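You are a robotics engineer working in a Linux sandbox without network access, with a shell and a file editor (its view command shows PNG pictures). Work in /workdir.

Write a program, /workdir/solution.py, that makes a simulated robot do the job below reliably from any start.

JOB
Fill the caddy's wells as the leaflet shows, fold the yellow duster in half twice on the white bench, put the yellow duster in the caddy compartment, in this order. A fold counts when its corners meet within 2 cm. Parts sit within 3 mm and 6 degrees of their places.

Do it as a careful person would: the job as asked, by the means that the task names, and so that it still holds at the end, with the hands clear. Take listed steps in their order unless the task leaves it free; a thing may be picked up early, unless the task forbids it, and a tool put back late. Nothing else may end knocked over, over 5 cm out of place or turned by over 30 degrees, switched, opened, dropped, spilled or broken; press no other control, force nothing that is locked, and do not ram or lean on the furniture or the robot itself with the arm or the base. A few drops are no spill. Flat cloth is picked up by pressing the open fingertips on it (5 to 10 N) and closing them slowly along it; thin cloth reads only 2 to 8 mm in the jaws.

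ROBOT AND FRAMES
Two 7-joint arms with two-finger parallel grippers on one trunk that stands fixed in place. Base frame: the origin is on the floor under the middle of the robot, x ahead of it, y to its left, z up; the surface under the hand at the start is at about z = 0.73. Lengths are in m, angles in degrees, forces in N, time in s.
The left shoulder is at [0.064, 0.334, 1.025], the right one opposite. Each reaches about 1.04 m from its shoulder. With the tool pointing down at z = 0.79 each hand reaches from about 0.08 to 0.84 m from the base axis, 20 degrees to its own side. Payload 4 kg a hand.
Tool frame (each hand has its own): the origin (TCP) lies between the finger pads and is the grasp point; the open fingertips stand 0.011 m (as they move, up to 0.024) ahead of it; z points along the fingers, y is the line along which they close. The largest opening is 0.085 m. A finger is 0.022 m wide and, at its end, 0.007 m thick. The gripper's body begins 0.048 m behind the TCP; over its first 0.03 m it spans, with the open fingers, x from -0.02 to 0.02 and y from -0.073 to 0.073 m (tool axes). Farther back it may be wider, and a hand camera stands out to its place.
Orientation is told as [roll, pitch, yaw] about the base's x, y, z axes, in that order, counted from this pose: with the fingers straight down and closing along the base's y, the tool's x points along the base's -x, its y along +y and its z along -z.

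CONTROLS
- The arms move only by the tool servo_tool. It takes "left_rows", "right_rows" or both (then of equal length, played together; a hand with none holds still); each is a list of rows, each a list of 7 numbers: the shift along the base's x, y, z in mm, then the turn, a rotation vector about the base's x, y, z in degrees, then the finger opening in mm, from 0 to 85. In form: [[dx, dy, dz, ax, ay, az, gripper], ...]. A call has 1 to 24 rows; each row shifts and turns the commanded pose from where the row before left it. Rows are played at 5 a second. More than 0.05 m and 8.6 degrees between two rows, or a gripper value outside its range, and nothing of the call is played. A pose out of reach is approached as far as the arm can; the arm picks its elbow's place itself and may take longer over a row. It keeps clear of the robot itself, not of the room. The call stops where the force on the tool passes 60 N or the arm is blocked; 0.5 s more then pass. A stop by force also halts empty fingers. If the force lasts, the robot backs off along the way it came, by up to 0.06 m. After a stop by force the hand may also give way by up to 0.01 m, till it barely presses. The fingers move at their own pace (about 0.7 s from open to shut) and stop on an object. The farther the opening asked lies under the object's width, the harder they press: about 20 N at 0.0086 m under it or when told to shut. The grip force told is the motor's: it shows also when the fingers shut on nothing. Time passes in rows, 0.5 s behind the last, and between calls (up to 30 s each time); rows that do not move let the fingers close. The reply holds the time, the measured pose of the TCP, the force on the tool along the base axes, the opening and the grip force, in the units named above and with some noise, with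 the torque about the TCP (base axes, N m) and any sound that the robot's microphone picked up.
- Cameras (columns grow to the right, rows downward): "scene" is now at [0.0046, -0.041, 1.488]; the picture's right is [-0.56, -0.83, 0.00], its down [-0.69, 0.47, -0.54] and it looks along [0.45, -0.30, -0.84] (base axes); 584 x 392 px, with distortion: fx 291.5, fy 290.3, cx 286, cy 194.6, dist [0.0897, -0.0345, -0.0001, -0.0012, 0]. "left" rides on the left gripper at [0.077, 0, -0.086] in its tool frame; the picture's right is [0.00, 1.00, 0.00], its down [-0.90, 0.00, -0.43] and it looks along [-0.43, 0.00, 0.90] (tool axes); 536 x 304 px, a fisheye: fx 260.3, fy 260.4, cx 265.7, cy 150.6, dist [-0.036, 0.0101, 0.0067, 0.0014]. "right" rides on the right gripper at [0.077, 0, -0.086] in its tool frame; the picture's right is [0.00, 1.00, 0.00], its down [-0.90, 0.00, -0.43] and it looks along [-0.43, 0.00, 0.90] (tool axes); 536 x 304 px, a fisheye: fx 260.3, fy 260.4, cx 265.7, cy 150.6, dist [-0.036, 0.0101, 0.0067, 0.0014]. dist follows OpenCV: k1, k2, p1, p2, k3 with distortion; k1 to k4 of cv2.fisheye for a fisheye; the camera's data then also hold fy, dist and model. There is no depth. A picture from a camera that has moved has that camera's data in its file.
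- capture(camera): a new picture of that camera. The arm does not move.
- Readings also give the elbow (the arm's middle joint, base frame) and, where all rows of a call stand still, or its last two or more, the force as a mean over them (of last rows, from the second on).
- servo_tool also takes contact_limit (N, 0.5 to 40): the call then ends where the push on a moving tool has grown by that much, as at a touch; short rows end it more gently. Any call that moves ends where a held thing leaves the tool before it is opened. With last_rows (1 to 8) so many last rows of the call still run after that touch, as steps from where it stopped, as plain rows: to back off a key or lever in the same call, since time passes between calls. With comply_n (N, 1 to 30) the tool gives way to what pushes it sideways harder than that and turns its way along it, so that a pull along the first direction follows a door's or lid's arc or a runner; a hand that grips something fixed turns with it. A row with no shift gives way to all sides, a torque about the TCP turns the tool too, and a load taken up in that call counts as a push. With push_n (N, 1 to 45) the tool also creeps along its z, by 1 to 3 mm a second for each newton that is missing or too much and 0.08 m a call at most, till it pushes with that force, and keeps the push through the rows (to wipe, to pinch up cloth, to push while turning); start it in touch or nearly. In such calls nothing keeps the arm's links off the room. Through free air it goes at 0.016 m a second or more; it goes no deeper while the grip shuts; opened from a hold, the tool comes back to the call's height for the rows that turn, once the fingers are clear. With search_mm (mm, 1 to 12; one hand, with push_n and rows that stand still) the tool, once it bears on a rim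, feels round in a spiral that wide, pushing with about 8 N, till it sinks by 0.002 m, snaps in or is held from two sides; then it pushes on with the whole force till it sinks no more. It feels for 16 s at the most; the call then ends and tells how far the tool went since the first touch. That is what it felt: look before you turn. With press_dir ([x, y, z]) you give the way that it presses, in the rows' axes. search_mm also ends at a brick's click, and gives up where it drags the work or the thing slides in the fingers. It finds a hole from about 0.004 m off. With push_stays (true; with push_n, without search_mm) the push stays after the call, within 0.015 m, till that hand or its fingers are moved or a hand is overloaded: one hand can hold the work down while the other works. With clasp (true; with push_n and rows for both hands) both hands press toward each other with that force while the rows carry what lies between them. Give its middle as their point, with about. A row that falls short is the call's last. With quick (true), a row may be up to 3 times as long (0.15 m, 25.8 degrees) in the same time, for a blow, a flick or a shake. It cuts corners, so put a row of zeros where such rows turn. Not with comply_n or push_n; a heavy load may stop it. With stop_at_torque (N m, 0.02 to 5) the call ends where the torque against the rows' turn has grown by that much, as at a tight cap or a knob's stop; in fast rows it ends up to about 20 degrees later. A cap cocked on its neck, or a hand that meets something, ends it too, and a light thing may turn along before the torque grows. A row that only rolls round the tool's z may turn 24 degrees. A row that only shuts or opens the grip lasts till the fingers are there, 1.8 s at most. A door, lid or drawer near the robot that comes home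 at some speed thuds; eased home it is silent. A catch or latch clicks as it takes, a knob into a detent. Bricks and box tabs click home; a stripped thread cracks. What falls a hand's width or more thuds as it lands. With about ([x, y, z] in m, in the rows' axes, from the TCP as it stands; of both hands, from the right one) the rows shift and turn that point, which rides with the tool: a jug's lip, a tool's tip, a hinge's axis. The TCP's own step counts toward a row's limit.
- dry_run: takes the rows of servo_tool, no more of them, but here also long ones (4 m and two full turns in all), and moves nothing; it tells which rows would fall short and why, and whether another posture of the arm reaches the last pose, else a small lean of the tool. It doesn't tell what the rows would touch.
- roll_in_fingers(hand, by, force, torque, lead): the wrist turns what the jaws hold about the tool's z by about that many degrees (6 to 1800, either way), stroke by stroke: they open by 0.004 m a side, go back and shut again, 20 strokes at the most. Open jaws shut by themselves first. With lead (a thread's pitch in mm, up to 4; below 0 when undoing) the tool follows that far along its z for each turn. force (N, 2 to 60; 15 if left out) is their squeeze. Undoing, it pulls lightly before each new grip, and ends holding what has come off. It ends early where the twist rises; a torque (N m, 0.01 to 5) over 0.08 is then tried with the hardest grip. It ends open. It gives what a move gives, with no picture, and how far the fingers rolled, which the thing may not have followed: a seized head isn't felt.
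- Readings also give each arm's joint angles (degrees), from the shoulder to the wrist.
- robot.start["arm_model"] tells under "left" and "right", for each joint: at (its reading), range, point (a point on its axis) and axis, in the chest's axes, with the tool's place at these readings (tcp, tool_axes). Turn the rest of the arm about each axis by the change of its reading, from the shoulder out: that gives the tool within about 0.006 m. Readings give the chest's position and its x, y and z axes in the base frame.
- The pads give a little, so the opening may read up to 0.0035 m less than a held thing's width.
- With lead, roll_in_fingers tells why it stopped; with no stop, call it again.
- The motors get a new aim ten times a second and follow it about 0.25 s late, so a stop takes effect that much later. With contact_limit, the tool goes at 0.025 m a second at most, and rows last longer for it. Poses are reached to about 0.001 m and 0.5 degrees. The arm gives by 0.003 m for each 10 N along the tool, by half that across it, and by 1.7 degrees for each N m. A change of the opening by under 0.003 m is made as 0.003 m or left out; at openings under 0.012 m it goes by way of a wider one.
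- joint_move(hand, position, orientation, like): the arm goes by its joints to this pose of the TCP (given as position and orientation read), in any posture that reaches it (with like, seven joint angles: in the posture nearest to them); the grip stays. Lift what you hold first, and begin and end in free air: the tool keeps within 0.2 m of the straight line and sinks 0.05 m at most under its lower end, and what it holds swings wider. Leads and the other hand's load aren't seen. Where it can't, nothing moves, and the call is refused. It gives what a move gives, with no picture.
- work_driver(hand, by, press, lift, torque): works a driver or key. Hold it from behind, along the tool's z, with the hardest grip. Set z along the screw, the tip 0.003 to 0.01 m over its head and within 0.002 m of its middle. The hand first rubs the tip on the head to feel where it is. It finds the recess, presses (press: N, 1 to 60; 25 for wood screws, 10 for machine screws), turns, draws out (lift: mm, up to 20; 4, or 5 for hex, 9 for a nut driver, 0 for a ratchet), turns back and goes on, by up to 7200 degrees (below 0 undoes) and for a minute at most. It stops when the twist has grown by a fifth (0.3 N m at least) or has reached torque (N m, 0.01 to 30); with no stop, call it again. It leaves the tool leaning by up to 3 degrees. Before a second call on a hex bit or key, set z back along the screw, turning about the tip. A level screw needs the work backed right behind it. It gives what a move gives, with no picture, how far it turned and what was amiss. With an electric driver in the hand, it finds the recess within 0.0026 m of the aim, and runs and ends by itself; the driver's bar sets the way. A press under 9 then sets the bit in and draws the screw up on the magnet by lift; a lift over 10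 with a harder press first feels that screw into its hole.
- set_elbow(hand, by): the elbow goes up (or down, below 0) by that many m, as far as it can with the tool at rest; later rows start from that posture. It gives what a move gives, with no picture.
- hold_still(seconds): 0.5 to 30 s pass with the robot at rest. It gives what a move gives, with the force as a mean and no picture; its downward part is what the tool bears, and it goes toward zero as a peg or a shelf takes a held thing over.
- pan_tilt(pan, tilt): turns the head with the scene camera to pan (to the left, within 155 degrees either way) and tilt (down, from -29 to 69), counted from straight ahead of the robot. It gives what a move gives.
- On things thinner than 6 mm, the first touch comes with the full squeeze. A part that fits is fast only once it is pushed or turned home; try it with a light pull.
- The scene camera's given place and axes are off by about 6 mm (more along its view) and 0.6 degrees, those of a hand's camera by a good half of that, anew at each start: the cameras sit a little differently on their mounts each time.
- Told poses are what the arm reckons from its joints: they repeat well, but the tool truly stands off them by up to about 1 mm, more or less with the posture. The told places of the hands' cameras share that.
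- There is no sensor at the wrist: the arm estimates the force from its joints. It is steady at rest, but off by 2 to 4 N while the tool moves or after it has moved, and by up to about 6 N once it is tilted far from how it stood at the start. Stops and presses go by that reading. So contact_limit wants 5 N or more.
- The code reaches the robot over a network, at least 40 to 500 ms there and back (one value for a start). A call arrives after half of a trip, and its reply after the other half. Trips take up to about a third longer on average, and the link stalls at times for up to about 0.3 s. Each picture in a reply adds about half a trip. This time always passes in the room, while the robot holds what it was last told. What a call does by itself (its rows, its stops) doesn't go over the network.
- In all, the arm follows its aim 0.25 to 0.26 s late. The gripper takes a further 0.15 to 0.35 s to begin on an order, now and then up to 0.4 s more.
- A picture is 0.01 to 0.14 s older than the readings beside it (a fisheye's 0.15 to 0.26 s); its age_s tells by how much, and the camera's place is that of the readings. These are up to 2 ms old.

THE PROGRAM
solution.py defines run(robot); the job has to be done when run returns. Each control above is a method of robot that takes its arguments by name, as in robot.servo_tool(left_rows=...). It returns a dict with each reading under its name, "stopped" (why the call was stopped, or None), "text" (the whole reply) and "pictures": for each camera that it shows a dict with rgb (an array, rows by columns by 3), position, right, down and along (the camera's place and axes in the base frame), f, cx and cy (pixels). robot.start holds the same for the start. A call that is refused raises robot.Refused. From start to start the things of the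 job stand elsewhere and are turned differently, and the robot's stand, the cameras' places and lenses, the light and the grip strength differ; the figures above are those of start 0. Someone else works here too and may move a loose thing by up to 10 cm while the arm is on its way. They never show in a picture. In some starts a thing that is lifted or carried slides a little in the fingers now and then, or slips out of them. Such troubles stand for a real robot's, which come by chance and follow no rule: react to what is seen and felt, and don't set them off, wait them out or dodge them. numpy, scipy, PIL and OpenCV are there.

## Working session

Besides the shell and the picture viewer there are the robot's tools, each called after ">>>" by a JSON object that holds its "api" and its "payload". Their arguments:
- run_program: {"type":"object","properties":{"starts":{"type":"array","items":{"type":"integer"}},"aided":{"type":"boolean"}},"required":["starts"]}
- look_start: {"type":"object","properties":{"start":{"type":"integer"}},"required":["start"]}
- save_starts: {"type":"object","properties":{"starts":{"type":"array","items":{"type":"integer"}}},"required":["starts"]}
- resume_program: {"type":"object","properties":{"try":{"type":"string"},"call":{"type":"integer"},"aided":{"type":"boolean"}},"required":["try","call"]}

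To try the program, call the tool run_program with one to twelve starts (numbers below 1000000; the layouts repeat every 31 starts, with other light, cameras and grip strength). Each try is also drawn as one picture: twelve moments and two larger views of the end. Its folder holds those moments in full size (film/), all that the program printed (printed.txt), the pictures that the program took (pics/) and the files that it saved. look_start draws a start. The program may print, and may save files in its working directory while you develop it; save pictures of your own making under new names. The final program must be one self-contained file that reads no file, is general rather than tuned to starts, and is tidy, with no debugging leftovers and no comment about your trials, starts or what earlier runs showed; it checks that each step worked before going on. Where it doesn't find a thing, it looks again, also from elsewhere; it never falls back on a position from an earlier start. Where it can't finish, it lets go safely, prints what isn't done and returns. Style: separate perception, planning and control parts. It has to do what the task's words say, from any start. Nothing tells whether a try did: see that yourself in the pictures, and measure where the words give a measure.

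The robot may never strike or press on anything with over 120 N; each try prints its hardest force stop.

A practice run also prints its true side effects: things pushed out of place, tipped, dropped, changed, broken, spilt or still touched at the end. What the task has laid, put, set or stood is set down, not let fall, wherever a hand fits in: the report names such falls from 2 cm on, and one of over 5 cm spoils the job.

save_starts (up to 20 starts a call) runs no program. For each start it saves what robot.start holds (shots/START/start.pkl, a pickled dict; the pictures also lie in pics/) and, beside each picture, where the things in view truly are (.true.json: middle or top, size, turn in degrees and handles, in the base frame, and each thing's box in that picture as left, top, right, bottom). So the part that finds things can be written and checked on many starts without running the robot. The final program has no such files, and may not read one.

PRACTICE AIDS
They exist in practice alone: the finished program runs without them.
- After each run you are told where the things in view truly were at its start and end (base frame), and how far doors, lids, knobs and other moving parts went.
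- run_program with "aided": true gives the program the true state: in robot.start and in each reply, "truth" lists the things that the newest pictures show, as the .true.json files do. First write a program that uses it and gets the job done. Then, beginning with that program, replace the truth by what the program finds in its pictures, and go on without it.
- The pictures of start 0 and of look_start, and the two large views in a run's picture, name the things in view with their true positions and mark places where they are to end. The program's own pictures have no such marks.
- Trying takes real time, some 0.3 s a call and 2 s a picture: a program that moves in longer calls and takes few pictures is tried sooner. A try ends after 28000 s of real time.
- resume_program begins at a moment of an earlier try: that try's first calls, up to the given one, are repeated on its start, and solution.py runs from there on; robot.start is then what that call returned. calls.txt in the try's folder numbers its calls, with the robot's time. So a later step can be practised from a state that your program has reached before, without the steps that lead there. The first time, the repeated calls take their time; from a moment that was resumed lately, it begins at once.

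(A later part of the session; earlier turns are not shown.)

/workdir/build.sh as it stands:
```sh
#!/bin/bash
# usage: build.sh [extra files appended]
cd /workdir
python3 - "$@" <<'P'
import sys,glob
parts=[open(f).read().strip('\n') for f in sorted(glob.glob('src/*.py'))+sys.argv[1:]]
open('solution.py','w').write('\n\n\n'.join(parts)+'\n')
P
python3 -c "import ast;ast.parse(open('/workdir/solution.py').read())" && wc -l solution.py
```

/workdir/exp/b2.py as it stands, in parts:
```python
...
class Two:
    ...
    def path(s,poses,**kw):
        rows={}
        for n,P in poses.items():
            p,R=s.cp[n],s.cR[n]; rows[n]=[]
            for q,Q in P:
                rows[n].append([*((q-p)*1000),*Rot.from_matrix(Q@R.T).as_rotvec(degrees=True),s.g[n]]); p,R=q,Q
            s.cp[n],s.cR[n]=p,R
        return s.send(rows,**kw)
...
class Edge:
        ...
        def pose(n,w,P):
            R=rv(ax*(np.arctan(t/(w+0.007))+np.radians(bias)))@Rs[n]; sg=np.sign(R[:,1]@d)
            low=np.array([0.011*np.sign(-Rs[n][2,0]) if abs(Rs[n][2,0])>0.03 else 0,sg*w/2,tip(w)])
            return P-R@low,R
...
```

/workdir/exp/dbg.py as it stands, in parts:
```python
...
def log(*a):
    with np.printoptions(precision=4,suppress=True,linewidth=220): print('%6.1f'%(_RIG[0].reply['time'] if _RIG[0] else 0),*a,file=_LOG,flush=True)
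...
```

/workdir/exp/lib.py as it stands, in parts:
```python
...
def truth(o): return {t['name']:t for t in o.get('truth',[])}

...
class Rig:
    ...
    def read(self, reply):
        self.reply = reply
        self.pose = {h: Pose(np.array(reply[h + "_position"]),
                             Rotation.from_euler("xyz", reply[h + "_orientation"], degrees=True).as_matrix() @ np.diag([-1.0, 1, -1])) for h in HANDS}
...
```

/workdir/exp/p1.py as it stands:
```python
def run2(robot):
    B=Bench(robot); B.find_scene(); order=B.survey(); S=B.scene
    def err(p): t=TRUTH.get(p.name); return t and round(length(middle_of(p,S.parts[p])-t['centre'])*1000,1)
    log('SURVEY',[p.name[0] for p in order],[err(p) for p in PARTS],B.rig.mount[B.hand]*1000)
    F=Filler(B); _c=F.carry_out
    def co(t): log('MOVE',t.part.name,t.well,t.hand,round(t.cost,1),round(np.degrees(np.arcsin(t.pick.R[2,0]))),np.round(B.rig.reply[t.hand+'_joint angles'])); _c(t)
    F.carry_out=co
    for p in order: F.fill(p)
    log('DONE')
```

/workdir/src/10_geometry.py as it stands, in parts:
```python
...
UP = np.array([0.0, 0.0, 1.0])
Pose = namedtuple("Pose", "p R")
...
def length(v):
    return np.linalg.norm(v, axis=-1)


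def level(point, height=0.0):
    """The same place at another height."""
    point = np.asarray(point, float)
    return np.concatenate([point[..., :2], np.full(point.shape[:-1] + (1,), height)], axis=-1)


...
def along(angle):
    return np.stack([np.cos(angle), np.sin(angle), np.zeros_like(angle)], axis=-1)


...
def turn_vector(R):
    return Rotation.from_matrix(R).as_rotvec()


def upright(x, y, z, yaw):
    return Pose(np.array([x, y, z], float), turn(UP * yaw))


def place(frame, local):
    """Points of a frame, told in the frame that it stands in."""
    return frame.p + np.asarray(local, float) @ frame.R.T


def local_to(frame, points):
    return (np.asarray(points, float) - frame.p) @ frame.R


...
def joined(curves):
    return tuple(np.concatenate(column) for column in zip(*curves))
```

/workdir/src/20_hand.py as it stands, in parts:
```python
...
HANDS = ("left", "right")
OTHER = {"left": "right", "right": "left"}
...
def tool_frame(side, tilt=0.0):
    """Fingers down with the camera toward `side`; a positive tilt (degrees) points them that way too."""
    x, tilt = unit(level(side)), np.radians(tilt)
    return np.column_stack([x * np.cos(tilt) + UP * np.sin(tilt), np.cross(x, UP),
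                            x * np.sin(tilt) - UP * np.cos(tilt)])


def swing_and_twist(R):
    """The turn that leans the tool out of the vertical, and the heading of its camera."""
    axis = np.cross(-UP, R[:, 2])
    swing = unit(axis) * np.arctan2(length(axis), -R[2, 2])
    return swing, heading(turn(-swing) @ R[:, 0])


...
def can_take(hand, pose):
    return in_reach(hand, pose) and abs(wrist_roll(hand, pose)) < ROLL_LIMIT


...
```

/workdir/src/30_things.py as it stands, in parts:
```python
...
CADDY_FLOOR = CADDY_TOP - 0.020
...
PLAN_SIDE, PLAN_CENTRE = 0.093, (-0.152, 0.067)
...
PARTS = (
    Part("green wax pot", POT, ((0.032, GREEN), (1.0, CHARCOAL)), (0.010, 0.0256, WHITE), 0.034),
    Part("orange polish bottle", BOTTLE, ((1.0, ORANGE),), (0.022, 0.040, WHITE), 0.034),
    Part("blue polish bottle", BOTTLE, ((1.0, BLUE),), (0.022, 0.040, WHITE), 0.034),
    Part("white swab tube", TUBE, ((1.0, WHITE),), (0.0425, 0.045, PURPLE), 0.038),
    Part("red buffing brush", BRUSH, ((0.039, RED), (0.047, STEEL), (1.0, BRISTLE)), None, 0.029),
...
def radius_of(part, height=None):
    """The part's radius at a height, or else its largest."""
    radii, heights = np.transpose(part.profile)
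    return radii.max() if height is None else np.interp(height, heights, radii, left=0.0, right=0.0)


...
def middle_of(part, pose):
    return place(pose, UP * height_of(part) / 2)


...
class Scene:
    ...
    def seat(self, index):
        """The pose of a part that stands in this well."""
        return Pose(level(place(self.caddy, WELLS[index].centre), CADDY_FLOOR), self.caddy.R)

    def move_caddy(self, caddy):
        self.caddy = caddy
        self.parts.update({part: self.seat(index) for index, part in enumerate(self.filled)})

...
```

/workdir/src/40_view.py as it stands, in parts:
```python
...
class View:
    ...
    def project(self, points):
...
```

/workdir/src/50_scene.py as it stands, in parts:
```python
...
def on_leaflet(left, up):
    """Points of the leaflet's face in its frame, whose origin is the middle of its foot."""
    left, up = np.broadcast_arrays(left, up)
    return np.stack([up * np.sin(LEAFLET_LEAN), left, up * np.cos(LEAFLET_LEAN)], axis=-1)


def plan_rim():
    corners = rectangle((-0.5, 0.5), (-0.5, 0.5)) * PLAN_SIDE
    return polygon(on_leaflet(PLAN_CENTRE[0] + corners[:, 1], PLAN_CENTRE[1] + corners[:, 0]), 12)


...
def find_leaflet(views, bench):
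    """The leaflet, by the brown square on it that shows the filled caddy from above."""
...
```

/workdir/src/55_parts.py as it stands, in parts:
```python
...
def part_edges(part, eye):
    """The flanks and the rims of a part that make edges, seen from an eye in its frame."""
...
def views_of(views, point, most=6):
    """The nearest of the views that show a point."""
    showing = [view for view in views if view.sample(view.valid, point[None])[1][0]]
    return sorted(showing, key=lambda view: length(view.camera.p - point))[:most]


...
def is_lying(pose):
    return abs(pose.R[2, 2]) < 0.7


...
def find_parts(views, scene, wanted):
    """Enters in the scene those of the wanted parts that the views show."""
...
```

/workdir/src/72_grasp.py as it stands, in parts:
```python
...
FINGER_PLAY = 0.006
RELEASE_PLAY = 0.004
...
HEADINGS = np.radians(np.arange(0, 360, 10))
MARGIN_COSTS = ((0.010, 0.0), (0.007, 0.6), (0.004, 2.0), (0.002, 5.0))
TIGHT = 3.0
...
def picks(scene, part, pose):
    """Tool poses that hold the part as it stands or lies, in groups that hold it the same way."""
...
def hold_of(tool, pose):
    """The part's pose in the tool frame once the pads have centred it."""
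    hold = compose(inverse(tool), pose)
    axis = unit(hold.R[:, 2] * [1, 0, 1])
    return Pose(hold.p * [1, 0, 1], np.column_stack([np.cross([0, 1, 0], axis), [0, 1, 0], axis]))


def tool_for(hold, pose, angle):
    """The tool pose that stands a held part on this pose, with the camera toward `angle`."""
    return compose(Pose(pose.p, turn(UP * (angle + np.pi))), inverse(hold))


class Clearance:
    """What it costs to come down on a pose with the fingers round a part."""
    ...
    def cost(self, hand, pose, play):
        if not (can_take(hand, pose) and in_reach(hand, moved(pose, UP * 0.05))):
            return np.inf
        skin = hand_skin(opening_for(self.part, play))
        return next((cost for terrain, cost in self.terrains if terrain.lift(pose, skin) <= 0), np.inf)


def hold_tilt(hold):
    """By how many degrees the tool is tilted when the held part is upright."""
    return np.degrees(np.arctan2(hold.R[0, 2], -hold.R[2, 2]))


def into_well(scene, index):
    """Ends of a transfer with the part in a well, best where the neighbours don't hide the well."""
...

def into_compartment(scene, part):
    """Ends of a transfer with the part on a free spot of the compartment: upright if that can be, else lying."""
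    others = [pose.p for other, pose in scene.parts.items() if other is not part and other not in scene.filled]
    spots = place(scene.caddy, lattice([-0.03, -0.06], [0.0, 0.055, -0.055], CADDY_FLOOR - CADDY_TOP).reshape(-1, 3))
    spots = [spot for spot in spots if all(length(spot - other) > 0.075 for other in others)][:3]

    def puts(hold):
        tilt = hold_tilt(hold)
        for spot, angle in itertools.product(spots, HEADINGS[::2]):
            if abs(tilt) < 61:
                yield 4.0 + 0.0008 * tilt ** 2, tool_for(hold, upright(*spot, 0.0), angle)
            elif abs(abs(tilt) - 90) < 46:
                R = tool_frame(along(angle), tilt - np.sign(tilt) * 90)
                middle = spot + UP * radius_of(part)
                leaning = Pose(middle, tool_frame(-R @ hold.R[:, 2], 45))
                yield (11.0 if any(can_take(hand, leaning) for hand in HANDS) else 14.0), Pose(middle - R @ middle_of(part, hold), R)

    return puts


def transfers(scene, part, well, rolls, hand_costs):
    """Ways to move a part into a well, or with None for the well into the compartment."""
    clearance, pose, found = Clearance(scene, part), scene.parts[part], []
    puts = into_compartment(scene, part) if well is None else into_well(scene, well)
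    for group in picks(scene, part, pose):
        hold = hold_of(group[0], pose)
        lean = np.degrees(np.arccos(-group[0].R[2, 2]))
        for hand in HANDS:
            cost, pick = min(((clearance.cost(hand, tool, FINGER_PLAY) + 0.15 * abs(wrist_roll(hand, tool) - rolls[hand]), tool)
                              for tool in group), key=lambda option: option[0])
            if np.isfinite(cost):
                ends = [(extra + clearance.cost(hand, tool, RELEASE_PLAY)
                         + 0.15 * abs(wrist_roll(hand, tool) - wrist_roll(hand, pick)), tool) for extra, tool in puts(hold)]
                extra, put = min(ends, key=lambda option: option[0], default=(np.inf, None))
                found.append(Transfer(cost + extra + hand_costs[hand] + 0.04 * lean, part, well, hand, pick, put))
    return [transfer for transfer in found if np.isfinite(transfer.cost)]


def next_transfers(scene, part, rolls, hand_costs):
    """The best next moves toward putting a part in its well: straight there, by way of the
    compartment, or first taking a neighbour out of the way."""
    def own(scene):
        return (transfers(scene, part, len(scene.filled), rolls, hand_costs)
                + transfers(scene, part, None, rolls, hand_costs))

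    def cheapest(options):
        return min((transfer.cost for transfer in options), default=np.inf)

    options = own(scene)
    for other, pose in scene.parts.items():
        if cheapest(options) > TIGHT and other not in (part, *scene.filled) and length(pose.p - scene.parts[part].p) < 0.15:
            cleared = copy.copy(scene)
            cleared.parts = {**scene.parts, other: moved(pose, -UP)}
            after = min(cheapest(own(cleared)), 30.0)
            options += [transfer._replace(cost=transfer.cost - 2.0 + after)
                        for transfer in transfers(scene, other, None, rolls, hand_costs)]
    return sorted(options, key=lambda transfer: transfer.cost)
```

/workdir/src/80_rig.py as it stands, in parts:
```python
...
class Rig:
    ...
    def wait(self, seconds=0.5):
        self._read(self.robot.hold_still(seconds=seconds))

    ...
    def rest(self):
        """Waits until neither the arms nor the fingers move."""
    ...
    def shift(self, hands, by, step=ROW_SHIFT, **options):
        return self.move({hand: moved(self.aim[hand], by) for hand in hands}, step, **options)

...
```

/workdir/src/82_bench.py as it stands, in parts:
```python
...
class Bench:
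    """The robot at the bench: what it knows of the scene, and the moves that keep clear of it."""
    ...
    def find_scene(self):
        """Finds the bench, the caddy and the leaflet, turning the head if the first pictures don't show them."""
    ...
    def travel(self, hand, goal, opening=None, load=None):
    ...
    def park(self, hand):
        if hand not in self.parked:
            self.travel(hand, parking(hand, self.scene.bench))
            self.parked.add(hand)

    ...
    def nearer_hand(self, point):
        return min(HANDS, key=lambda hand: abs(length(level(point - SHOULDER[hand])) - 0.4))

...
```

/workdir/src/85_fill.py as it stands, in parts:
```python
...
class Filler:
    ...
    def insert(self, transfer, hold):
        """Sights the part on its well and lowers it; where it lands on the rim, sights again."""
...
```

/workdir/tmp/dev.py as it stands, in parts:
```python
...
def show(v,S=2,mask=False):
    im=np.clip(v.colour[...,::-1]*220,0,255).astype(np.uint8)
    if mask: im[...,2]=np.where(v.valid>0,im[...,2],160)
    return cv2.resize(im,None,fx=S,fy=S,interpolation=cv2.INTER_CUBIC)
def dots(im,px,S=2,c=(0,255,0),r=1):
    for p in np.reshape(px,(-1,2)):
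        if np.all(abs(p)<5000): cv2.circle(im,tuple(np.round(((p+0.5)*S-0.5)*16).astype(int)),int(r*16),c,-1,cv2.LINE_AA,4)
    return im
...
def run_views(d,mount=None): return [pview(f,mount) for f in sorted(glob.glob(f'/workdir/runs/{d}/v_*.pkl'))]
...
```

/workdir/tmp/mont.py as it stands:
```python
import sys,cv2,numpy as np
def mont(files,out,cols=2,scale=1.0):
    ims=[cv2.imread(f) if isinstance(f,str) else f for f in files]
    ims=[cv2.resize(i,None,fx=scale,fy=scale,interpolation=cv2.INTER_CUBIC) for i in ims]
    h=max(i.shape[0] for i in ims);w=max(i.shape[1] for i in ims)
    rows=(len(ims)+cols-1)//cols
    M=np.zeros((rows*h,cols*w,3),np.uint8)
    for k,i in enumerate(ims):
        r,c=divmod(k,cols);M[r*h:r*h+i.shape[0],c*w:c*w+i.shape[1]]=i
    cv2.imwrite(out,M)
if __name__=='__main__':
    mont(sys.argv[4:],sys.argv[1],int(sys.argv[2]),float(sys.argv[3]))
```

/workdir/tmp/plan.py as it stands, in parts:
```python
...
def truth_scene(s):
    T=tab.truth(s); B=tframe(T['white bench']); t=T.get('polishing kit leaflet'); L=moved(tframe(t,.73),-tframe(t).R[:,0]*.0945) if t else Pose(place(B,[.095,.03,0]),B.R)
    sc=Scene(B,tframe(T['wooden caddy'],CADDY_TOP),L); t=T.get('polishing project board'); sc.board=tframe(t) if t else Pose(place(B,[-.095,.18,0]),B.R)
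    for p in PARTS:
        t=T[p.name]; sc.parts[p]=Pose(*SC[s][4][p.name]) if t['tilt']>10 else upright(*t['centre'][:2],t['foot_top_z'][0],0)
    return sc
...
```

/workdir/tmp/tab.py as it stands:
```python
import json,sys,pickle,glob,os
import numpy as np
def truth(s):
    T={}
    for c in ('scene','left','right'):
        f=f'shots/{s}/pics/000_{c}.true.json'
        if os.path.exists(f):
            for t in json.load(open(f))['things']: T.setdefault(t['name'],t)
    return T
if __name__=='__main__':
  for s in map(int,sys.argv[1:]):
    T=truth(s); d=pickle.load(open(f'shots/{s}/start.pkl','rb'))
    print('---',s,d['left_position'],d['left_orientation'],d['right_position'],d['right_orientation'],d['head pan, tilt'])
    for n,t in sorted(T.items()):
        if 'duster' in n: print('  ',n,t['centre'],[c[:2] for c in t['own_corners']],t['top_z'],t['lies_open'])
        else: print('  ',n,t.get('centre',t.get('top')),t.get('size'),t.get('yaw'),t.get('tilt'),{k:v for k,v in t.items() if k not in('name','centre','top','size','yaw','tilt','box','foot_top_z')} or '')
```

```bash
cd /workdir && python3 - <<'P'
f='src/72_grasp.py'; s=open(f).read()
s=s.replace("lean = np.degrees(np.arccos(-group[0].R[2, 2]))","lean = np.degrees(length(swing_and_twist(group[0].R)[0]))")
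s=s.replace("transfer.cost - 2.0 + after","transfer.cost + after")
a=s.index('def into_compartment('); b=s.index('def transfers(')
s=s[:a]+'''def into_compartment(scene, part):
    """Ends of a transfer with the part on a free spot of the compartment.

    It is stood upright if the hold allows that, else laid so that it can be stood up next. The middle is
    kept for parts that lie.
    """
    others = [pose.p for other, pose in scene.parts.items() if other is not part and other not in scene.filled]
    spots = [(-0.025, 0.0), (-0.025, 0.04), (-0.025, -0.04)] if is_lying(scene.parts[part]) else [
        (-0.083, 0.083), (-0.083, -0.083), (-0.083, 0.0), (-0.02, 0.083), (-0.02, -0.083)]
    spots = [level(place(scene.caddy, [*spot, 0.0]), CADDY_FLOOR) for spot in spots]
    spots = [spot for spot in spots if all(length(spot - other) > 0.07 for other in others)][:3]

    def puts(hold):
        tilt = hold_tilt(hold)
        for spot, angle in itertools.product(spots, HEADINGS[::2]):
            if abs(tilt) < 61:
                yield 4.0 + 0.0008 * tilt ** 2, tool_for(hold, upright(*spot, 0.0), angle)
            elif abs(abs(tilt) - 90) < 46:
                R = tool_frame(along(angle), tilt - np.sign(tilt) * 90)
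                middle = spot + UP * radius_of(part)
                leaning = Pose(middle, tool_frame(-R @ hold.R[:, 2], 45))
                awkward = (not any(can_take(hand, leaning) for hand in HANDS)
                           or any(length(other - middle - 0.06 * R @ hold.R[:, 2]) < 0.08 for other in others))
                yield 11.0 + 3.0 * awkward, Pose(middle - R @ middle_of(part, hold), R)

    return puts


'''+s[b:]
open(f,'w').write(s)
P
python3 tmp/plan.py 6 16 20 26 13 25; python3 - <<'P'
import sys; sys.path.insert(0,'/workdir/tmp')
from plan import *
sc=truth_scene(13); p=PARTS[4]
for k in range(4): sc.filled.append(PARTS[k]); sc.parts[PARTS[k]]=sc.seat(k)
C=Clearance(sc,p)
for g in picks(sc,p,sc.parts[p]):
    h=hold_of(g[0],sc.parts[p]); print(round(hold_tilt(h)),[(min(C.cost(x,t,FINGER_PLAY) for t in g),min([C.cost(x,t,RELEASE_PLAY) for _,t in into_well(sc,4)(h)],default=None)) for x in HANDS])
P
```

```text
6 gWl 0.0 t0/0 | bCl 15.1 t0/0 | oCl 11.1 t0/91 | oCl 8.3 t-30/60 | oWl 0.0 t0/0 | bWl 0.0 t0/0 | wWl 0.1 t0/0 | rWl 1.1 t-20/-20 8.1
16 gWl 0.0 t0/0 | oWl 0.6 t6/6 | bWl 0.0 t0/0 | wCl 12.0 t20/108 | wCl 8.1 t-30/60 | wWl 0.1 t0/0 | rWl 0.0 t0/0 5.6
20 gWl 0.1 t0/0 | oWl 0.1 t0/0 | bCl 17.7 t40/131 | bCl 8.2 t-30/60 | bWl 0.0 t0/0 | wWl 0.6 t6/6 | rWl 0.0 t0/0 8.4
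26 gWl 0.0 t0/0 | wCl 15.5 t0/0 | oCl 11.5 t10/101 | oCl 8.2 t-30/60 | oWl 0.0 t0/0 | bWl 0.0 t0/0 | wWl 0.0 t0/0 | rWl 0.1 t0/0 11.3
13 gWl 0.0 t0/0 | oWl 1.1 t-12/-12 | bWl 0.0 t0/0 | wWl 0.1 t0/0 | rCl 5.5 t-20/-20 | rWl 0.3 t0/0 5.7
25 gWr 0.1 t0/0 | oWr 3.1 t-12/-12 | bWr 0.0 t0/0 | wWr 0.1 t0/0 | rWr 0.1 t0/0 6.7
0 [(inf, 0.0), (inf, 0.0)]
6 [(inf, 0.6), (inf, 0.0)]
-6 [(5.0, 0.0), (inf, 0.0)]
12 [(inf, 0.6), (inf, 0.0)]
-12 [(0.6, 5.0), (inf, 0.0)]
20 [(inf, 2.0), (inf, 0.0)]
-20 [(0.0, inf), (inf, 0.0)]
30 [(inf, None), (inf, None)]
-30 [(0.0, None), (inf, None)]
45 [(2.0, None), (inf, None)]
-45 [(0.6, None), (inf, None)]
```

```bash
cd /workdir && sed -i 's/(0.004, 2.0), (0.002, 5.0))/(0.004, 2.5), (0.002, 8.0))/' src/72_grasp.py && ./build.sh exp/dbg.py exp/p1.py && cat > tmp/lg.sh <<'P'
#!/bin/bash
# usage: lg.sh RUN [pattern] [width]
for d in $(ls -d /workdir/runs/$1_start* | sed 's/.*start//' | sort -n); do echo "== $d"; grep -hE "${2:-.}" /workdir/runs/$1_start$d/log.txt | grep -v 'STOP.*changed by as much' | sed 's/np.float64//g; s/  */ /g' | cut -c1-${3:-150}; done
P
chmod +x tmp/lg.sh
```

```text
1658 solution.py
```

>>> {"api": "run_program", "payload": {"starts": [0,3,27], "aided": true}}

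```text
start 0: the program ran to its end; ended at 678 s after 557 calls; force stops 0; side effects: none; picture: runs/024_start0/film.png
truly, at the start (base frame, m): wooden caddy middle [0.359, -0.197, 0.752], turned -90.0 degrees; green wax pot middle [0.449, -0.031, 0.752], turned -7.0 degrees; orange polish bottle middle [0.666, -0.066, 0.768], turned 56.0 degrees; blue polish bottle middle [0.438, -0.352, 0.768], turned -85.0 degrees; white swab tube middle [0.556, -0.043, 0.764], turned -9.0 degrees; red buffing brush middle [0.605, -0.049, 0.766], turned -137.0 degrees; yellow duster middle [0.426, -0.558, 0.73], its own corners [[0.309, -0.417, 0.731], [0.285, -0.665, 0.731], [0.535, -0.692, 0.731], [0.559, -0.444, 0.731]], 100% lying open; white bench top [0.497, -0.377, 0.73], turned -90.0 degrees; caddy compartment top [0.333, -0.197, 0.745], turned -90.0 degrees; polishing project board middle [0.402, -0.197, 0.734], turned -90.0 degrees; polishing kit leaflet middle [0.686, -0.347, 0.863], turned -90.0 degrees; primer can middle [0.717, -0.677, 0.809], turned -105.0 degrees
truly, at the end (base frame, m): wooden caddy middle [0.359, -0.197, 0.752], turned -90.0 degrees; green wax pot middle [0.451, -0.107, 0.769], turned -17.0 degrees; orange polish bottle middle [0.451, -0.159, 0.785], turned -124.0 degrees; blue polish bottle middle [0.451, -0.207, 0.785], turned 23.0 degrees; white swab tube middle [0.451, -0.251, 0.781], turned -60.0 degrees; red buffing brush middle [0.434, -0.412, 0.742], turned 180.0 degrees; yellow duster middle [0.426, -0.558, 0.73], its own corners [[0.309, -0.417, 0.731], [0.285, -0.665, 0.731], [0.535, -0.692, 0.731], [0.558, -0.444, 0.731]], 100% lying open; white bench top [0.497, -0.377, 0.73], turned -90.0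 degrees; caddy compartment top [0.333, -0.197, 0.745], turned -90.0 degrees; polishing project board middle [0.402, -0.197, 0.734], turned -90.0 degrees
truly, parts that move: door lever turns from 0 (shut) to 40 (open) degrees: -0 at the start, -0 to -0 on the way, -0 at the end
blue polish bottle: it would not go into its well
blue polish bottle: it could not be sighted on its well
red buffing brush: it would not go into its well

start 3: the program ran to its end; ended at 260 s after 176 calls; force stops 0; side effects: none; picture: runs/024_start3/film.png
truly, at the start (base frame, m): wooden caddy middle [0.499, 0.15, 0.752], turned -45.0 degrees; green wax pot middle [0.642, 0.446, 0.752], turned -157.0 degrees; orange polish bottle middle [0.726, 0.141, 0.768], turned 148.0 degrees; blue polish bottle middle [0.539, 0.412, 0.768], turned 24.0 degrees; white swab tube middle [0.697, 0.222, 0.773], turned -72.0 degrees; red buffing brush middle [0.6, 0.298, 0.775], turned -128.0 degrees; yellow duster middle [0.758, -0.025, 0.73], its own corners [[0.575, -0.023, 0.731], [0.749, -0.202, 0.731], [0.932, -0.029, 0.731], [0.758, 0.151, 0.731]], 100% lying open; white bench top [0.724, 0.12, 0.73], turned -45.0 degrees; caddy compartment top [0.481, 0.132, 0.745], turned -45.0 degrees; polishing project board middle [0.53, 0.18, 0.734], turned -45.0 degrees; light switch rocker middle [0.802, 0.448, 1.193], turned to 7.0 degrees (shut -7.0, open 7.0); polishing kit leaflet middle [0.836, 0.275, 0.863], turned -45.0 degrees; door lever middle [0.573, 0.731, 1.021], turned to -0.0 degrees (shut 0.0, open 40.0)
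truly, at the end (base frame, m): wooden caddy middle [0.499, 0.15, 0.752], turned -45.0 degrees; green wax pot middle [0.504, 0.273, 0.779], turned -156.0 degrees; orange polish bottle middle [0.726, 0.141, 0.768], turned 148.0 degrees; blue polish bottle middle [0.539, 0.412, 0.768], turned 24.0 degrees; white swab tube middle [0.697, 0.222, 0.773], turned -71.0 degrees; red buffing brush middle [0.6, 0.298, 0.775], turned -128.0 degrees; yellow duster middle [0.758, -0.025, 0.73], its own corners [[0.575, -0.023, 0.731], [0.749, -0.202, 0.731], [0.932, -0.029, 0.731], [0.758, 0.151, 0.731]], 100% lying open; white bench top [0.724, 0.12, 0.73], turned -45.0 degrees; caddy compartment top [0.481, 0.132, 0.745], turned -45.0 degrees; polishing project board middle [0.53, 0.18, 0.734], turned -45.0 degrees
truly, parts that move: light switch rocker turns from -7 (shut) to 7 (open) degrees: 7 at the start, 7 to 7 on the way, 7 at the end; door lever turns from 0 (shut) to 40 (open) degrees: -0 at the start, -0 to -0 on the way, -0 at the end
green wax pot: it would not go into its well

start 27: the program ran to its end; ended at 38 s after 24 calls; force stops 0; side effects: none; picture: runs/024_start27/film.png
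truly, at the start (base frame, m): wooden caddy middle [0.359, -0.147, 0.752], turned -90.0 degrees; green wax pot middle [0.537, 0.001, 0.756], turned 56.0 degrees; orange polish bottle middle [0.516, -0.116, 0.777], turned -138.0 degrees; blue polish bottle middle [0.641, -0.031, 0.768], turned 103.0 degrees; white swab tube middle [0.532, -0.234, 0.773], turned -52.0 degrees; red buffing brush middle [0.546, -0.335, 0.767], turned 66.0 degrees; yellow duster middle [0.419, -0.453, 0.73], its own corners [[0.291, -0.323, 0.731], [0.287, -0.572, 0.731], [0.539, -0.579, 0.731], [0.543, -0.329, 0.73]], 100% lying open; white bench top [0.497, -0.327, 0.73], turned -90.0 degrees; caddy compartment top [0.333, -0.147, 0.745], turned -90.0 degrees; light switch rocker middle [0.784, -0.15, 1.193], turned to 7.0 degrees (shut -7.0, open 7.0); polishing project board middle [0.402, -0.147, 0.734], turned -90.0 degrees; polishing kit leaflet middle [0.686, -0.297, 0.863], turned -90.0 degrees; door lever middle [0.822, 0.212, 1.021], turned to -0.0 degrees (shut 0.0, open 40.0)
truly, at the end (base frame, m): wooden caddy middle [0.359, -0.147, 0.752], turned -90.0 degrees; green wax pot middle [0.537, 0.001, 0.756], turned 56.0 degrees; orange polish bottle middle [0.516, -0.116, 0.777], turned -138.0 degrees; blue polish bottle middle [0.641, -0.031, 0.768], turned 103.0 degrees; white swab tube middle [0.532, -0.234, 0.773], turned -52.0 degrees; red buffing brush middle [0.546, -0.335, 0.767], turned 66.0 degrees; yellow duster middle [0.419, -0.453, 0.73], its own corners [[0.291, -0.323, 0.731], [0.287, -0.572, 0.731], [0.539, -0.579, 0.731], [0.543, -0.329, 0.73]], 100% lying open; white bench top [0.497, -0.327, 0.73], turned -90.0 degrees; caddy compartment top [0.333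, -0.147, 0.745], turned -90.0 degrees; polishing kit leaflet middle [0.686, -0.297, 0.863], turned -90.0 degrees; polishing project board middle [0.402, -0.147, 0.734], turned -90.0 degrees; primer can middle [0.717, -0.627, 0.809], turned -105.0 degrees
truly, parts that move: light switch rocker turns from -7 (shut) to 7 (open) degrees: 7 at the start, 7 to 7 on the way, 7 at the end; door lever turns from 0 (shut) to 40 (open) degrees: -0 at the start, -0 to -0 on the way, -0 at the end
```

```bash
cd /workdir; tmp/lg.sh 024 . 170 | awk '/SIGHT/{n++; if(n>14 && n%3) next} {print}' | head -120
```

```text
== 0
 51.6 SURVEY ['g', 'o', 'b', 'w', 'r'] [(0.7), (0.7), (1.0), (0.7), (1.5)] [ 3.5476 0.4105 -1.3789 -0.8898 0.2372 -1.4353]
 51.6 MOVE green wax pot 0 right 0.1 0 [ -4. 47. -79. 102. 49. 73. 92.]
 73.1 SIGHT 0.69 [-0.6529 0.2503 0.8432] -0.1 [0.3796 0.1732 0. ] 0.0407
 77.8 SIGHT 0.69 [-0.3054 -0.2272 0.0993] 0.1 [ 0.045 -0.1847 0. ] 0.0407
 90.6 DOWN 0 True [-0.8103 -0.3752 -1.3661] [0.4 1.1 2.2]
 96.8 PUT green wax pot 0.53 [-0.3723 0.9095 1.7936] 1.0
 96.8 MOVE orange polish bottle 1 right 0.5 0 [ -6. 47. -61. 100. 47. 62. 59.]
 118.7 SIGHT 0.83 [-0.8435 0.4274 -0.932 ] 0.6 [-0.3255 -0.0917 0. ] 0.03
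 121.4 SIGHT 0.89 [0.1579 0.2868 0.2733] 0.2 [-0.047 0.3237 0. ] 0.03
 130.2 DOWN 0 True [ 0.027 0.1472 -2.7411] [0. 0.3 2.6]
 136.3 PUT orange polish bottle 0.59 [ 1.1239 -2.7836 0.9933] 3.1
 136.3 MOVE blue polish bottle 2 right 0.0 0 [ 13. 30. -15. 106. 11. 46. -94.]
 154.8 SIGHT 0.92 [-0.3652 0.7482 -1.0517] 1.0 [ 0.2051 -0.3293 0. ] 0.0296
 159.6 SIGHT 0.75 [ 3.862 0.6201 -0.2198] -3.5 [-0.051 0.0598 0. ] 0.0296
 170.8 DOWN 0 True [ 0.59 0.1602 -20.7449] [0.5 0.5 1.9]
 174.1 SIGHT 0.59 [ 4.2433 0.6847 -0.3905] -4.5 [-0.2108 0.2769 0. ] 0.0296
 184.2 DOWN 1 True [ -0.0639 -0.5118 -20.6172] [0.6 0.3 2.4]
 187.5 SIGHT 0.61 [ 4.3973 0.399 -0.2541] -3.0 [0.0354 0.1929 0. ] 0.0296
 197.9 DOWN 2 True [ 0.3469 -0.6262 -20.3503] [ 1. -0.7 2.6]
 203.2 SIGHT 0.51 [ 4.432 0.3188 -0.4969] -3.1 [ 0.0054 -0.1932 0. ] 0.0296
 213.4 DOWN 3 True [ -0.1431 -0.4544 -19.9917] [1.1 0.1 1.9]
 222.9 SIGHT 0.35 [-5.8758 0.3834 0.7042] 4.4 [ 0.1621 -0.4311 0. ] 0.0296
 233.1 DOWN 4 True [ 0.1442 -0.6158 -20.3385] [1.4 0.4 2.4]
 234.2 SETBACK it would not go into its well
 248.5 MOVE blue polish bottle None right 7.0 -50 [-10. 11. -7. 120. 2. 48. -98.]
 283.2 PUT blue polish bottle 0.64 [-2.4344 4.5252 0.4096] 4.3
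 283.2 MOVE blue polish bottle 2 right 0.2 -10 [ 95. 32. 37. 136. 39. 32. -136.]
 302.6 SIGHT 0.78 [-0.9423 0.4738 -0.7094] 1.3 [0.0945 0.0961 0. ] 0.03
 305.2 SIGHT 0.73 [ 5.3673 0.2852 -2.2363] -9.7 [-0.3413 0.3697 0. ] 0.03
 315.6 DOWN 0 True [ 0.3862 -0.4457 -21.0573] [0. 0.1 2.7]
 325.0 SIGHT 0.47 [ 5.5149 0.2453 -0.8547] -3.3 [0.057 0.1712 0. ] 0.03
 335.1 DOWN 1 True [ 0.6147 0.0228 -20.1987] [0.9 0.4 2.8]
 338.4 SIGHT 0.38 [ 6.5 -0.2093 -1.9361] -5.8 [ 0.3218 -0.9414 0. ] 0.03
 348.7 DOWN 2 True [ 0.5269 0.189 -19.4732] [1.1 0.8 3.1]
 356.1 SIGHT 0.27 [-3.7296 -0.3054 0.6414] 2.7 [-0.1203 -0.1385 0. ] 0.0296
 356.1 SETBACK it could not be sighted on its well
 375.5 MOVE blue polish bottle None right 7.4 -50 [ 9. 28. 19. 95. -10. 58. -87.]
 414.3 PUT blue polish bottle 0.61 [ 6.2474 -1.7346 -0.6257] 3.6
 414.3 MOVE blue polish bottle 2 right 0.2 0 [ 94. 33. 30. 135. 46. 38. -148.]
 451.4 DOWN 0 True [ -0.2127 -0.6316 -21.6199] [0.1 0.8 1.3]
 454.7 SIGHT 0.91 [-2.208 -0.6325 0.1857] 2.5 [-0.1239 -0.0686 0. ] 0.0296
 461.2 DOWN 1 True [-0.0921 0.1347 -3.667 ] [ 0.8 -0.3 2.6]
 467.1 PUT blue polish bottle 0.74 [0.3527 0.9832 1.6036] 0.8
 467.1 MOVE white swab tube 3 right 0.2 0 [ 32. 28. 18. 108. -9. 46. -99.]
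 502.5 DOWN 0 True [-0.8245 0.2427 -1.8151] [0.9 1.7 4.5]
 508.7 PUT white swab tube 0.63 [0.7213 0.6236 1.4917] 0.3
 508.7 MOVE red buffing brush 4 right 0.1 0 [ 20. 26. 13. 112. -10. 43. -81.]
 528.5 SIGHT 0.82 [-0.2024 0.476 -0.2403] -0.6 [ 0.1859 -0.1897 0. ] 0.0248
 547.4 DOWN 0 True [ -0.1113 -0.3241 -19.7982] [0.2 0.6 3.4]
 562.7 DOWN 1 True [ -0.2348 0.4114 -19.9189] [ 0.8 -0.2 3.1]
 566.0 SIGHT 0.52 [ 3.4492 0.7471 -0.1727] -2.6 [ 0.106 -0.1257 0. ] 0.0248
 572.1 DOWN 2 True [ -0.4201 -0.3792 -19.812 ] [ 0.2 -0.4 2.7]
 585.7 DOWN 3 True [ 0.4122 -0.1405 -19.5811] [1.2 0.1 3. ]
 603.4 DOWN 4 True [ -0.6443 -0.2865 -19.0334] [ 0.2 -0.8 2.7]
 604.6 SETBACK it would not go into its well
 677.8 SETBACK not found: red buffing brush
 677.8 EXC et('run2') or _run)(_Spy(robot)) | ~~~~~~~~~~~~~~~~~~~~~~~~~~~~~~~^^^^^^^^^^^^^ | File "solution.py", line 1657, in run2 | for p in order: F.fill(p) | ~~~~~~^^
 677.8 END cpu 38
== 3
 47.2 SURVEY ['g', 'o', 'b', 'w', 'r'] [(0.9), (0.5), (0.7), (0.7), (1.7)] [ 0.8408 2.0556 -0.4398 -2.5954 1.9966 0.4 ]
 47.2 MOVE green wax pot 0 left 0.9 -6 [-22. 22. -44. 113. 19. 53. 108.]
 65.2 MOVE green wax pot 0 left 0.3 -16 [ -0. 51. 27. 77. -32. 57. -95.]
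 86.4 SIGHT 0.53 [-3.6778 1.1814 3.5694] 3.3 [-0.4398 -0.4057 0. ] 0.0409
 104.7 DOWN 0 True [ -0.4095 0.4789 -14.173 ] [-0.6 -0.9 1.6]
 121.1 DOWN 1 True [ -0.4888 0.9365 -14.0799] [-1.3 -0.7 0.9]
 127.2 SIGHT 0.62 [0.0271 0.1463 0.204 ] -0.0 [ 0.2237 -0.0122 0. ] 0.0409
 139.9 DOWN 2 True [ -0.3836 0.5429 -13.9744] [1. 1.3 2.1]
 156.5 DOWN 3 True [ -0.4834 0.8978 -14.0434] [3.2 1. 0.9]
 175.0 DOWN 4 True [ -0.4729 1.1604 -13.7302] [0.9 0.7 1.5]
 176.3 SETBACK it would not go into its well
 259.6 SETBACK not found: green wax pot
 259.6 EXC ().get('run2') or _run)(_Spy(robot)) | ~~~~~~~~~~~~~~~~~~~~~~~~~~~~~~~^^^^^^^^^^^^^ | File "solution.py", line 1657, in run2 | for p in order: F.fill(p) | ~~~~
 259.6 END cpu 22
== 27
 37.5 SETBACK the leaflet could not be read
 37.5 EXC Traceback (most recent call last): | File "solution.py", line 1642, in run | try: (globals().get('run2') or _run)(_Spy(robot)) | ~~~~~~~~~~~~~~~~~~~~~~~~~~~~~~~
 37.5 END cpu 2
```

```bash
cd /workdir && ls runs/024_start0 | head -80 | tr '\n' ' '; sed -n 60,100p runs/024_start0/calls.txt | cut -c1-200; cat > tmp/t3.py <<'P'
from dev import *
out=[]
for d in ('024_start0','024_start3'):
  V=[v for v in run_views(d) if 'sight' in v.by]; print([(v.tag,v.time) for v in V])
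  for v in ([V[k] for k in (0,1,2,3,4,5,-6,-5)] if d[-1]=='0' else V[:4]): out.append(show(v,2)[200:560,400:660])
mont(out,'tmp/m.png',4,1)
P
python3 tmp/t3.py | cut -c1-700
```

```text
calls.txt film film.png log.txt pics printed.txt solution.py v_000_left.pkl v_000_right.pkl v_000_scene.pkl v_004_right.pkl v_007_right.pkl v_010_right.pkl v_013_right.pkl v_016_right.pkl v_019_right.pkl v_022_right.pkl v_025_right.pkl v_029_right.pkl v_032_right.pkl v_035_right.pkl v_038_right.pkl v_044_right.pkl v_053_right.pkl v_058_right.pkl v_073_right.pkl v_079_right.pkl v_088_right.pkl v_091_right.pkl v_102_right.pkl v_108_right.pkl v_117_right.pkl v_122_right.pkl v_136_right.pkl v_149_right.pkl v_164_right.pkl v_183_right.pkl v_200_right.pkl v_203_right.pkl v_206_right.pkl v_212_right.pkl v_221_right.pkl v_229_right.pkl v_235_right.pkl v_244_right.pkl v_247_right.pkl v_266_right.pkl v_279_right.pkl v_296_right.pkl v_303_right.pkl v_306_right.pkl v_309_right.pkl v_312_right.pkl v_318_right.pkl v_330_right.pkl v_338_right.pkl v_344_right.pkl v_353_right.pkl v_362_right.pkl v_375_right.pkl v_384_right.pkl v_389_right.pkl v_400_right.pkl v_407_right.pkl v_418_right.pkl v_424_right.pkl v_433_right.pkl v_442_right.pkl v_457_right.pkl v_470_right.pkl v_479_right.pkl v_496_right.pkl v_513_right.pkl v_516_right.pkl v_519_right.pkl v_522_right.pkl v_525_right.pkl v_528_right.pkl v_532_right.pkl v_535_right.pkl 60 80.1 s hold_still
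61 81.1 s servo_tool
62 82.2 s hold_still
63 83.2 s servo_tool
64 84.2 s hold_still
65 85.2 s servo_tool
66 86.3 s hold_still
67 90.6 s servo_tool
68 91.6 s servo_tool
69 92.8 s servo_tool
70 93.9 s hold_still
71 95.7 s servo_tool
72 96.8 s hold_still
73 96.8 s capture
74 97.9 s dry_run
75 98.0 s dry_run
76 99.4 s servo_tool
77 101.4 s servo_tool
78 102.5 s hold_still
79 102.6 s capture
80 103.7 s servo_tool
81 104.8 s hold_still
82 108.0 s servo_tool
83 109.8 s servo_tool
84 110.9 s hold_still
85 112.1 s servo_tool
86 117.6 s servo_tool
87 118.7 s hold_still
88 118.8 s capture
89 120.3 s servo_tool
90 121.4 s hold_still
91 121.5 s capture
92 122.6 s servo_tool
93 123.7 s hold_still
94 124.7 s servo_tool
95 125.7 s hold_still
96 130.2 s servo_tool
97 131.1 s servo_tool
98 132.3 s servo_tool
99 133.4 s hold_still
100 135.2 s servo_tool
[('053_right', 73.1), ('058_right', 77.8), ('088_right', 118.7), ('091_right', 121.4), ('117_right', 154.8), ('122_right', 159.6), ('136_right', 174.1), ('149_right', 187.5), ('164_right', 203.2), ('183_right', 222.9), ('244_right', 302.6), ('247_right', 305.2), ('266_right', 325.0), ('279_right', 338.4), ('296_right', 356.1), ('353_right', 432.5), ('362_right', 441.4), ('375_right', 454.7), ('400_right', 487.1), ('407_right', 493.9), ('433_right', 528.5), ('442_right', 537.4), ('457_right', 552.7), ('470_right', 566.0), ('479_right', 575.4), ('496_right', 593.1)]
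[('054_left', 86.4), ('059_left', 91.8), ('072_left', 108.5), ('087_left', 127.2), ('100_left', 143.6), ('115_left', 162.6)]
```

View /workdir/tmp/m.png

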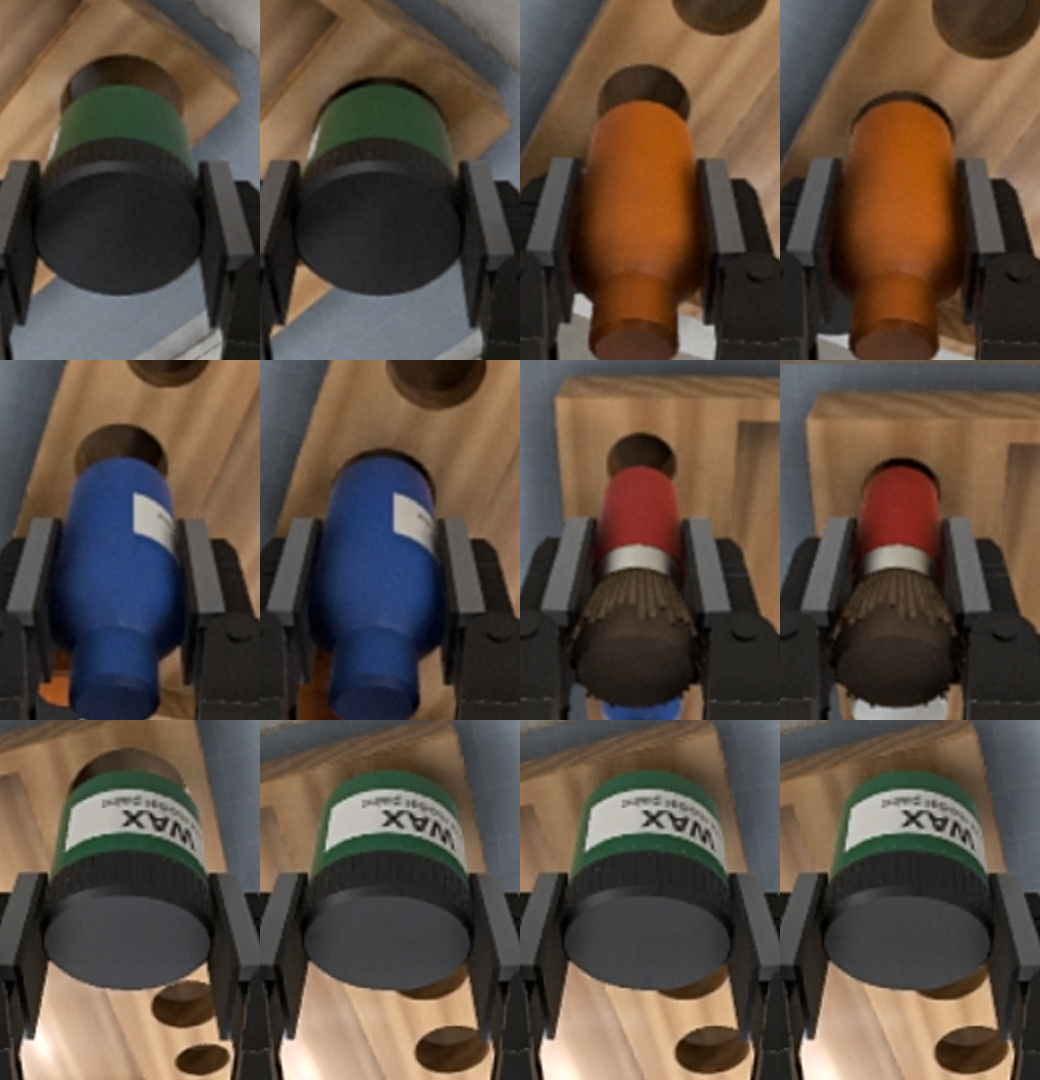

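```bash
cd /workdir && cat > tmp/t3.py <<'P'
from plan import *
import dev
out=[]
def crop(v,c,im=None,S=1,h=120):
    a,b=(v.project(np.array(c)[None])[0]*S).astype(int); im=show(v,S) if im is None else im
    return cv2.copyMakeBorder(im,400,400,400,400,0)[b+400-h:b+400+h,a+400-h:a+400+h]
for d,s,i,t0 in (('024_start0',0,4,605),('024_start3',3,0,177)):
    V=[v for v in run_views(d) if v.time>t0]; p=PARTS[i]; c=[v.truth[p.name] for v in V if p.name in v.truth][-1]; print(c); c=c['centre']
    sc=truth_scene(s); del sc.parts[p]
    if s==0: sc.filled=list(PARTS[:4]); sc.move_caddy(sc.caddy)
    R=[]; _cp=check_part
    def spy(*a,**k): r=_cp(*a,**k); R.append((a[2],*r)); return r
    dev.check_part=spy; find_parts(V,sc,[p]); dev.check_part=_cp
    for g,x,q in R: print((middle_of(p,g)-c)*1000,(middle_of(p,x)-c)*1000,x.R[:,2],round(q,2))
    g,x,q=min(R,key=lambda r:length(middle_of(p,r[1])-c)-r[2]*.01)
    for v in views_of(V,np.array(c),4): out.append(crop(v,c,dots(show(v,2),v.project(place(x,joined(part_edges(p,local_to(x,v.camera.p)))[0]))),2))
V=run_views('024_start27')[-3:]; L=truth_scene(27).leaflet; print(find_leaflet(V,L) and find_leaflet(V,L).p-L.p)
for v in V: out.append(crop(v,place(L,on_leaflet(*PLAN_CENTRE)),dots(show(v,1,True),v.project(place(L,plan_rim()[0])),1)))
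mont(out,'tmp/m.png',4,1)
P
python3 tmp/t3.py
```

```text
{'name': 'red buffing brush', 'centre': [0.434, -0.412, 0.742], 'size': [0.026, 0.026, 0.072], 'yaw': 180.0, 'tilt': 89, 'foot_top_z': [0.723, 0.762]}
[ 0.  -9.  22.6] [ 0.8215 -7.0627 19.4146] [ 0.0113 -0.0352  0.9993] 0.12
[-24.   15.   22.6] [-23.1796  12.63    24.8499] [-0.1264  0.0532  0.9905] 0.12
[-12.  114.   57.6] [-13.5497 114.0025  53.0799] [ 0.0709 -0.0482  0.9963] 0.09
[  57.  -294.     1.6] [  58.5119 -290.027    -3.0237] [-0.6947 -0.7193 -0.003 ] 0.02
[  57.  -294.     1.6] [  58.7071 -291.474    -6.3441] [0.6831 0.7303 0.0072] 0.04
[-12.  135.   36.6] [-11.8641 135.1072  31.6124] [0.7191 0.6948 0.0152] 0.05
[-12.  135.   36.6] [-11.9018 135.8815  32.4307] [-0.6929 -0.7208 -0.0172] 0.1
{'name': 'green wax pot', 'centre': [0.504, 0.273, 0.779], 'size': [0.041, 0.041, 0.044], 'yaw': -156.0, 'tilt': 47, 'foot_top_z': [0.747, 0.811]}
[ 7.1609 -8.0431  7.3   ] [ 6.4079 -7.3095  5.1491] [ 0.0102 -0.1295  0.9915] 0.22
[234.1421 210.4529 -27.7   ] [239.5241 208.5261 -33.8671] [-0.011  -0.0335  0.9994] 0.09
[ 7.1609 -8.0431  6.6   ] [ 6.0763 -9.477   8.5134] [ 0.7592 -0.6505 -0.0233] 0.16
[ 7.1609 -8.0431  6.6   ] [ 6.7984 -7.5588  6.811 ] [-0.6582  0.7509 -0.0538] 0.11
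[-162.5448  -97.1386  -28.4   ] [-161.8485  -95.5386  -26.4942] [-0.9999  0.0009 -0.0169] 0.08
[-162.5448  -97.1386  -28.4   ] [-161.6699  -96.5105  -26.7761] [0.9984 0.0481 0.0281] 0.1
[-0.0025  0.0003  0.    ]
```

View /workdir/tmp/m.png

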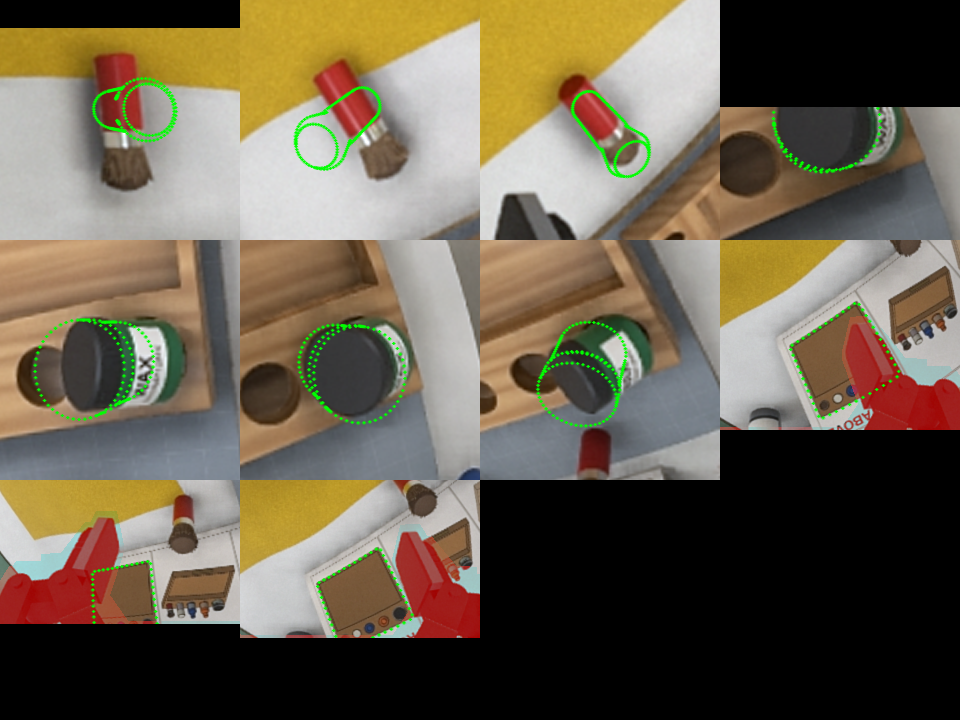

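```bash
cd /workdir && cat > exp/m1.py <<'P'
def run2(robot):
    B=Bench(robot); B.find_scene(); S=B.scene; T=B.rig; h=B.hand=B.nearer_hand(S.caddy.p); B.park(OTHER[h])
    g=Pose(level(place(S.caddy,[0.09,0,0]),0.86),tool_frame(-S.caddy.R[:,1])); B.travel(h,g,0.03); T.rest()
    def e(): return tuple(np.round((T.pose[h].p-T.aim[h].p)*1000,2).tolist())
    def r(): return round(float(np.degrees(length(turn_vector(T.pose[h].R@T.aim[h].R.T)))),2)
    o=[e()]
    for k in range(3): T.wait(1.0); o.append(e())
    log('rest',o,r())
    for ax in (0,1):
        o=[]
        for k in range(8):
            T.shift([h],np.eye(3)[ax]*0.0004*(1 if k<4 else -1)); T.wait(); o.append(e())
        log('side',ax,o,r())
    o=[]
    for k in range(3):
        for z in (-0.005,0.005): T.shift([h],UP*z,0.0013); a=e(); T.wait(); o.append((a,e()))
    log('updown',o,r()); o=[]
    for k in range(8): T.shift([h],-UP*0.002,0.001); o.append(e())
    log('down',o,r()); o=[]
    for k in range(6):
        T.shift([h],UP*0.005+[0.0005*(k>1),0,0],0.005); T.shift([h],-UP*0.005,0.0013,contact_limit=6); o.append(e())
    log('pokes',o,r())
P
./build.sh exp/dbg.py exp/m1.py
```

```text
1671 solution.py
```

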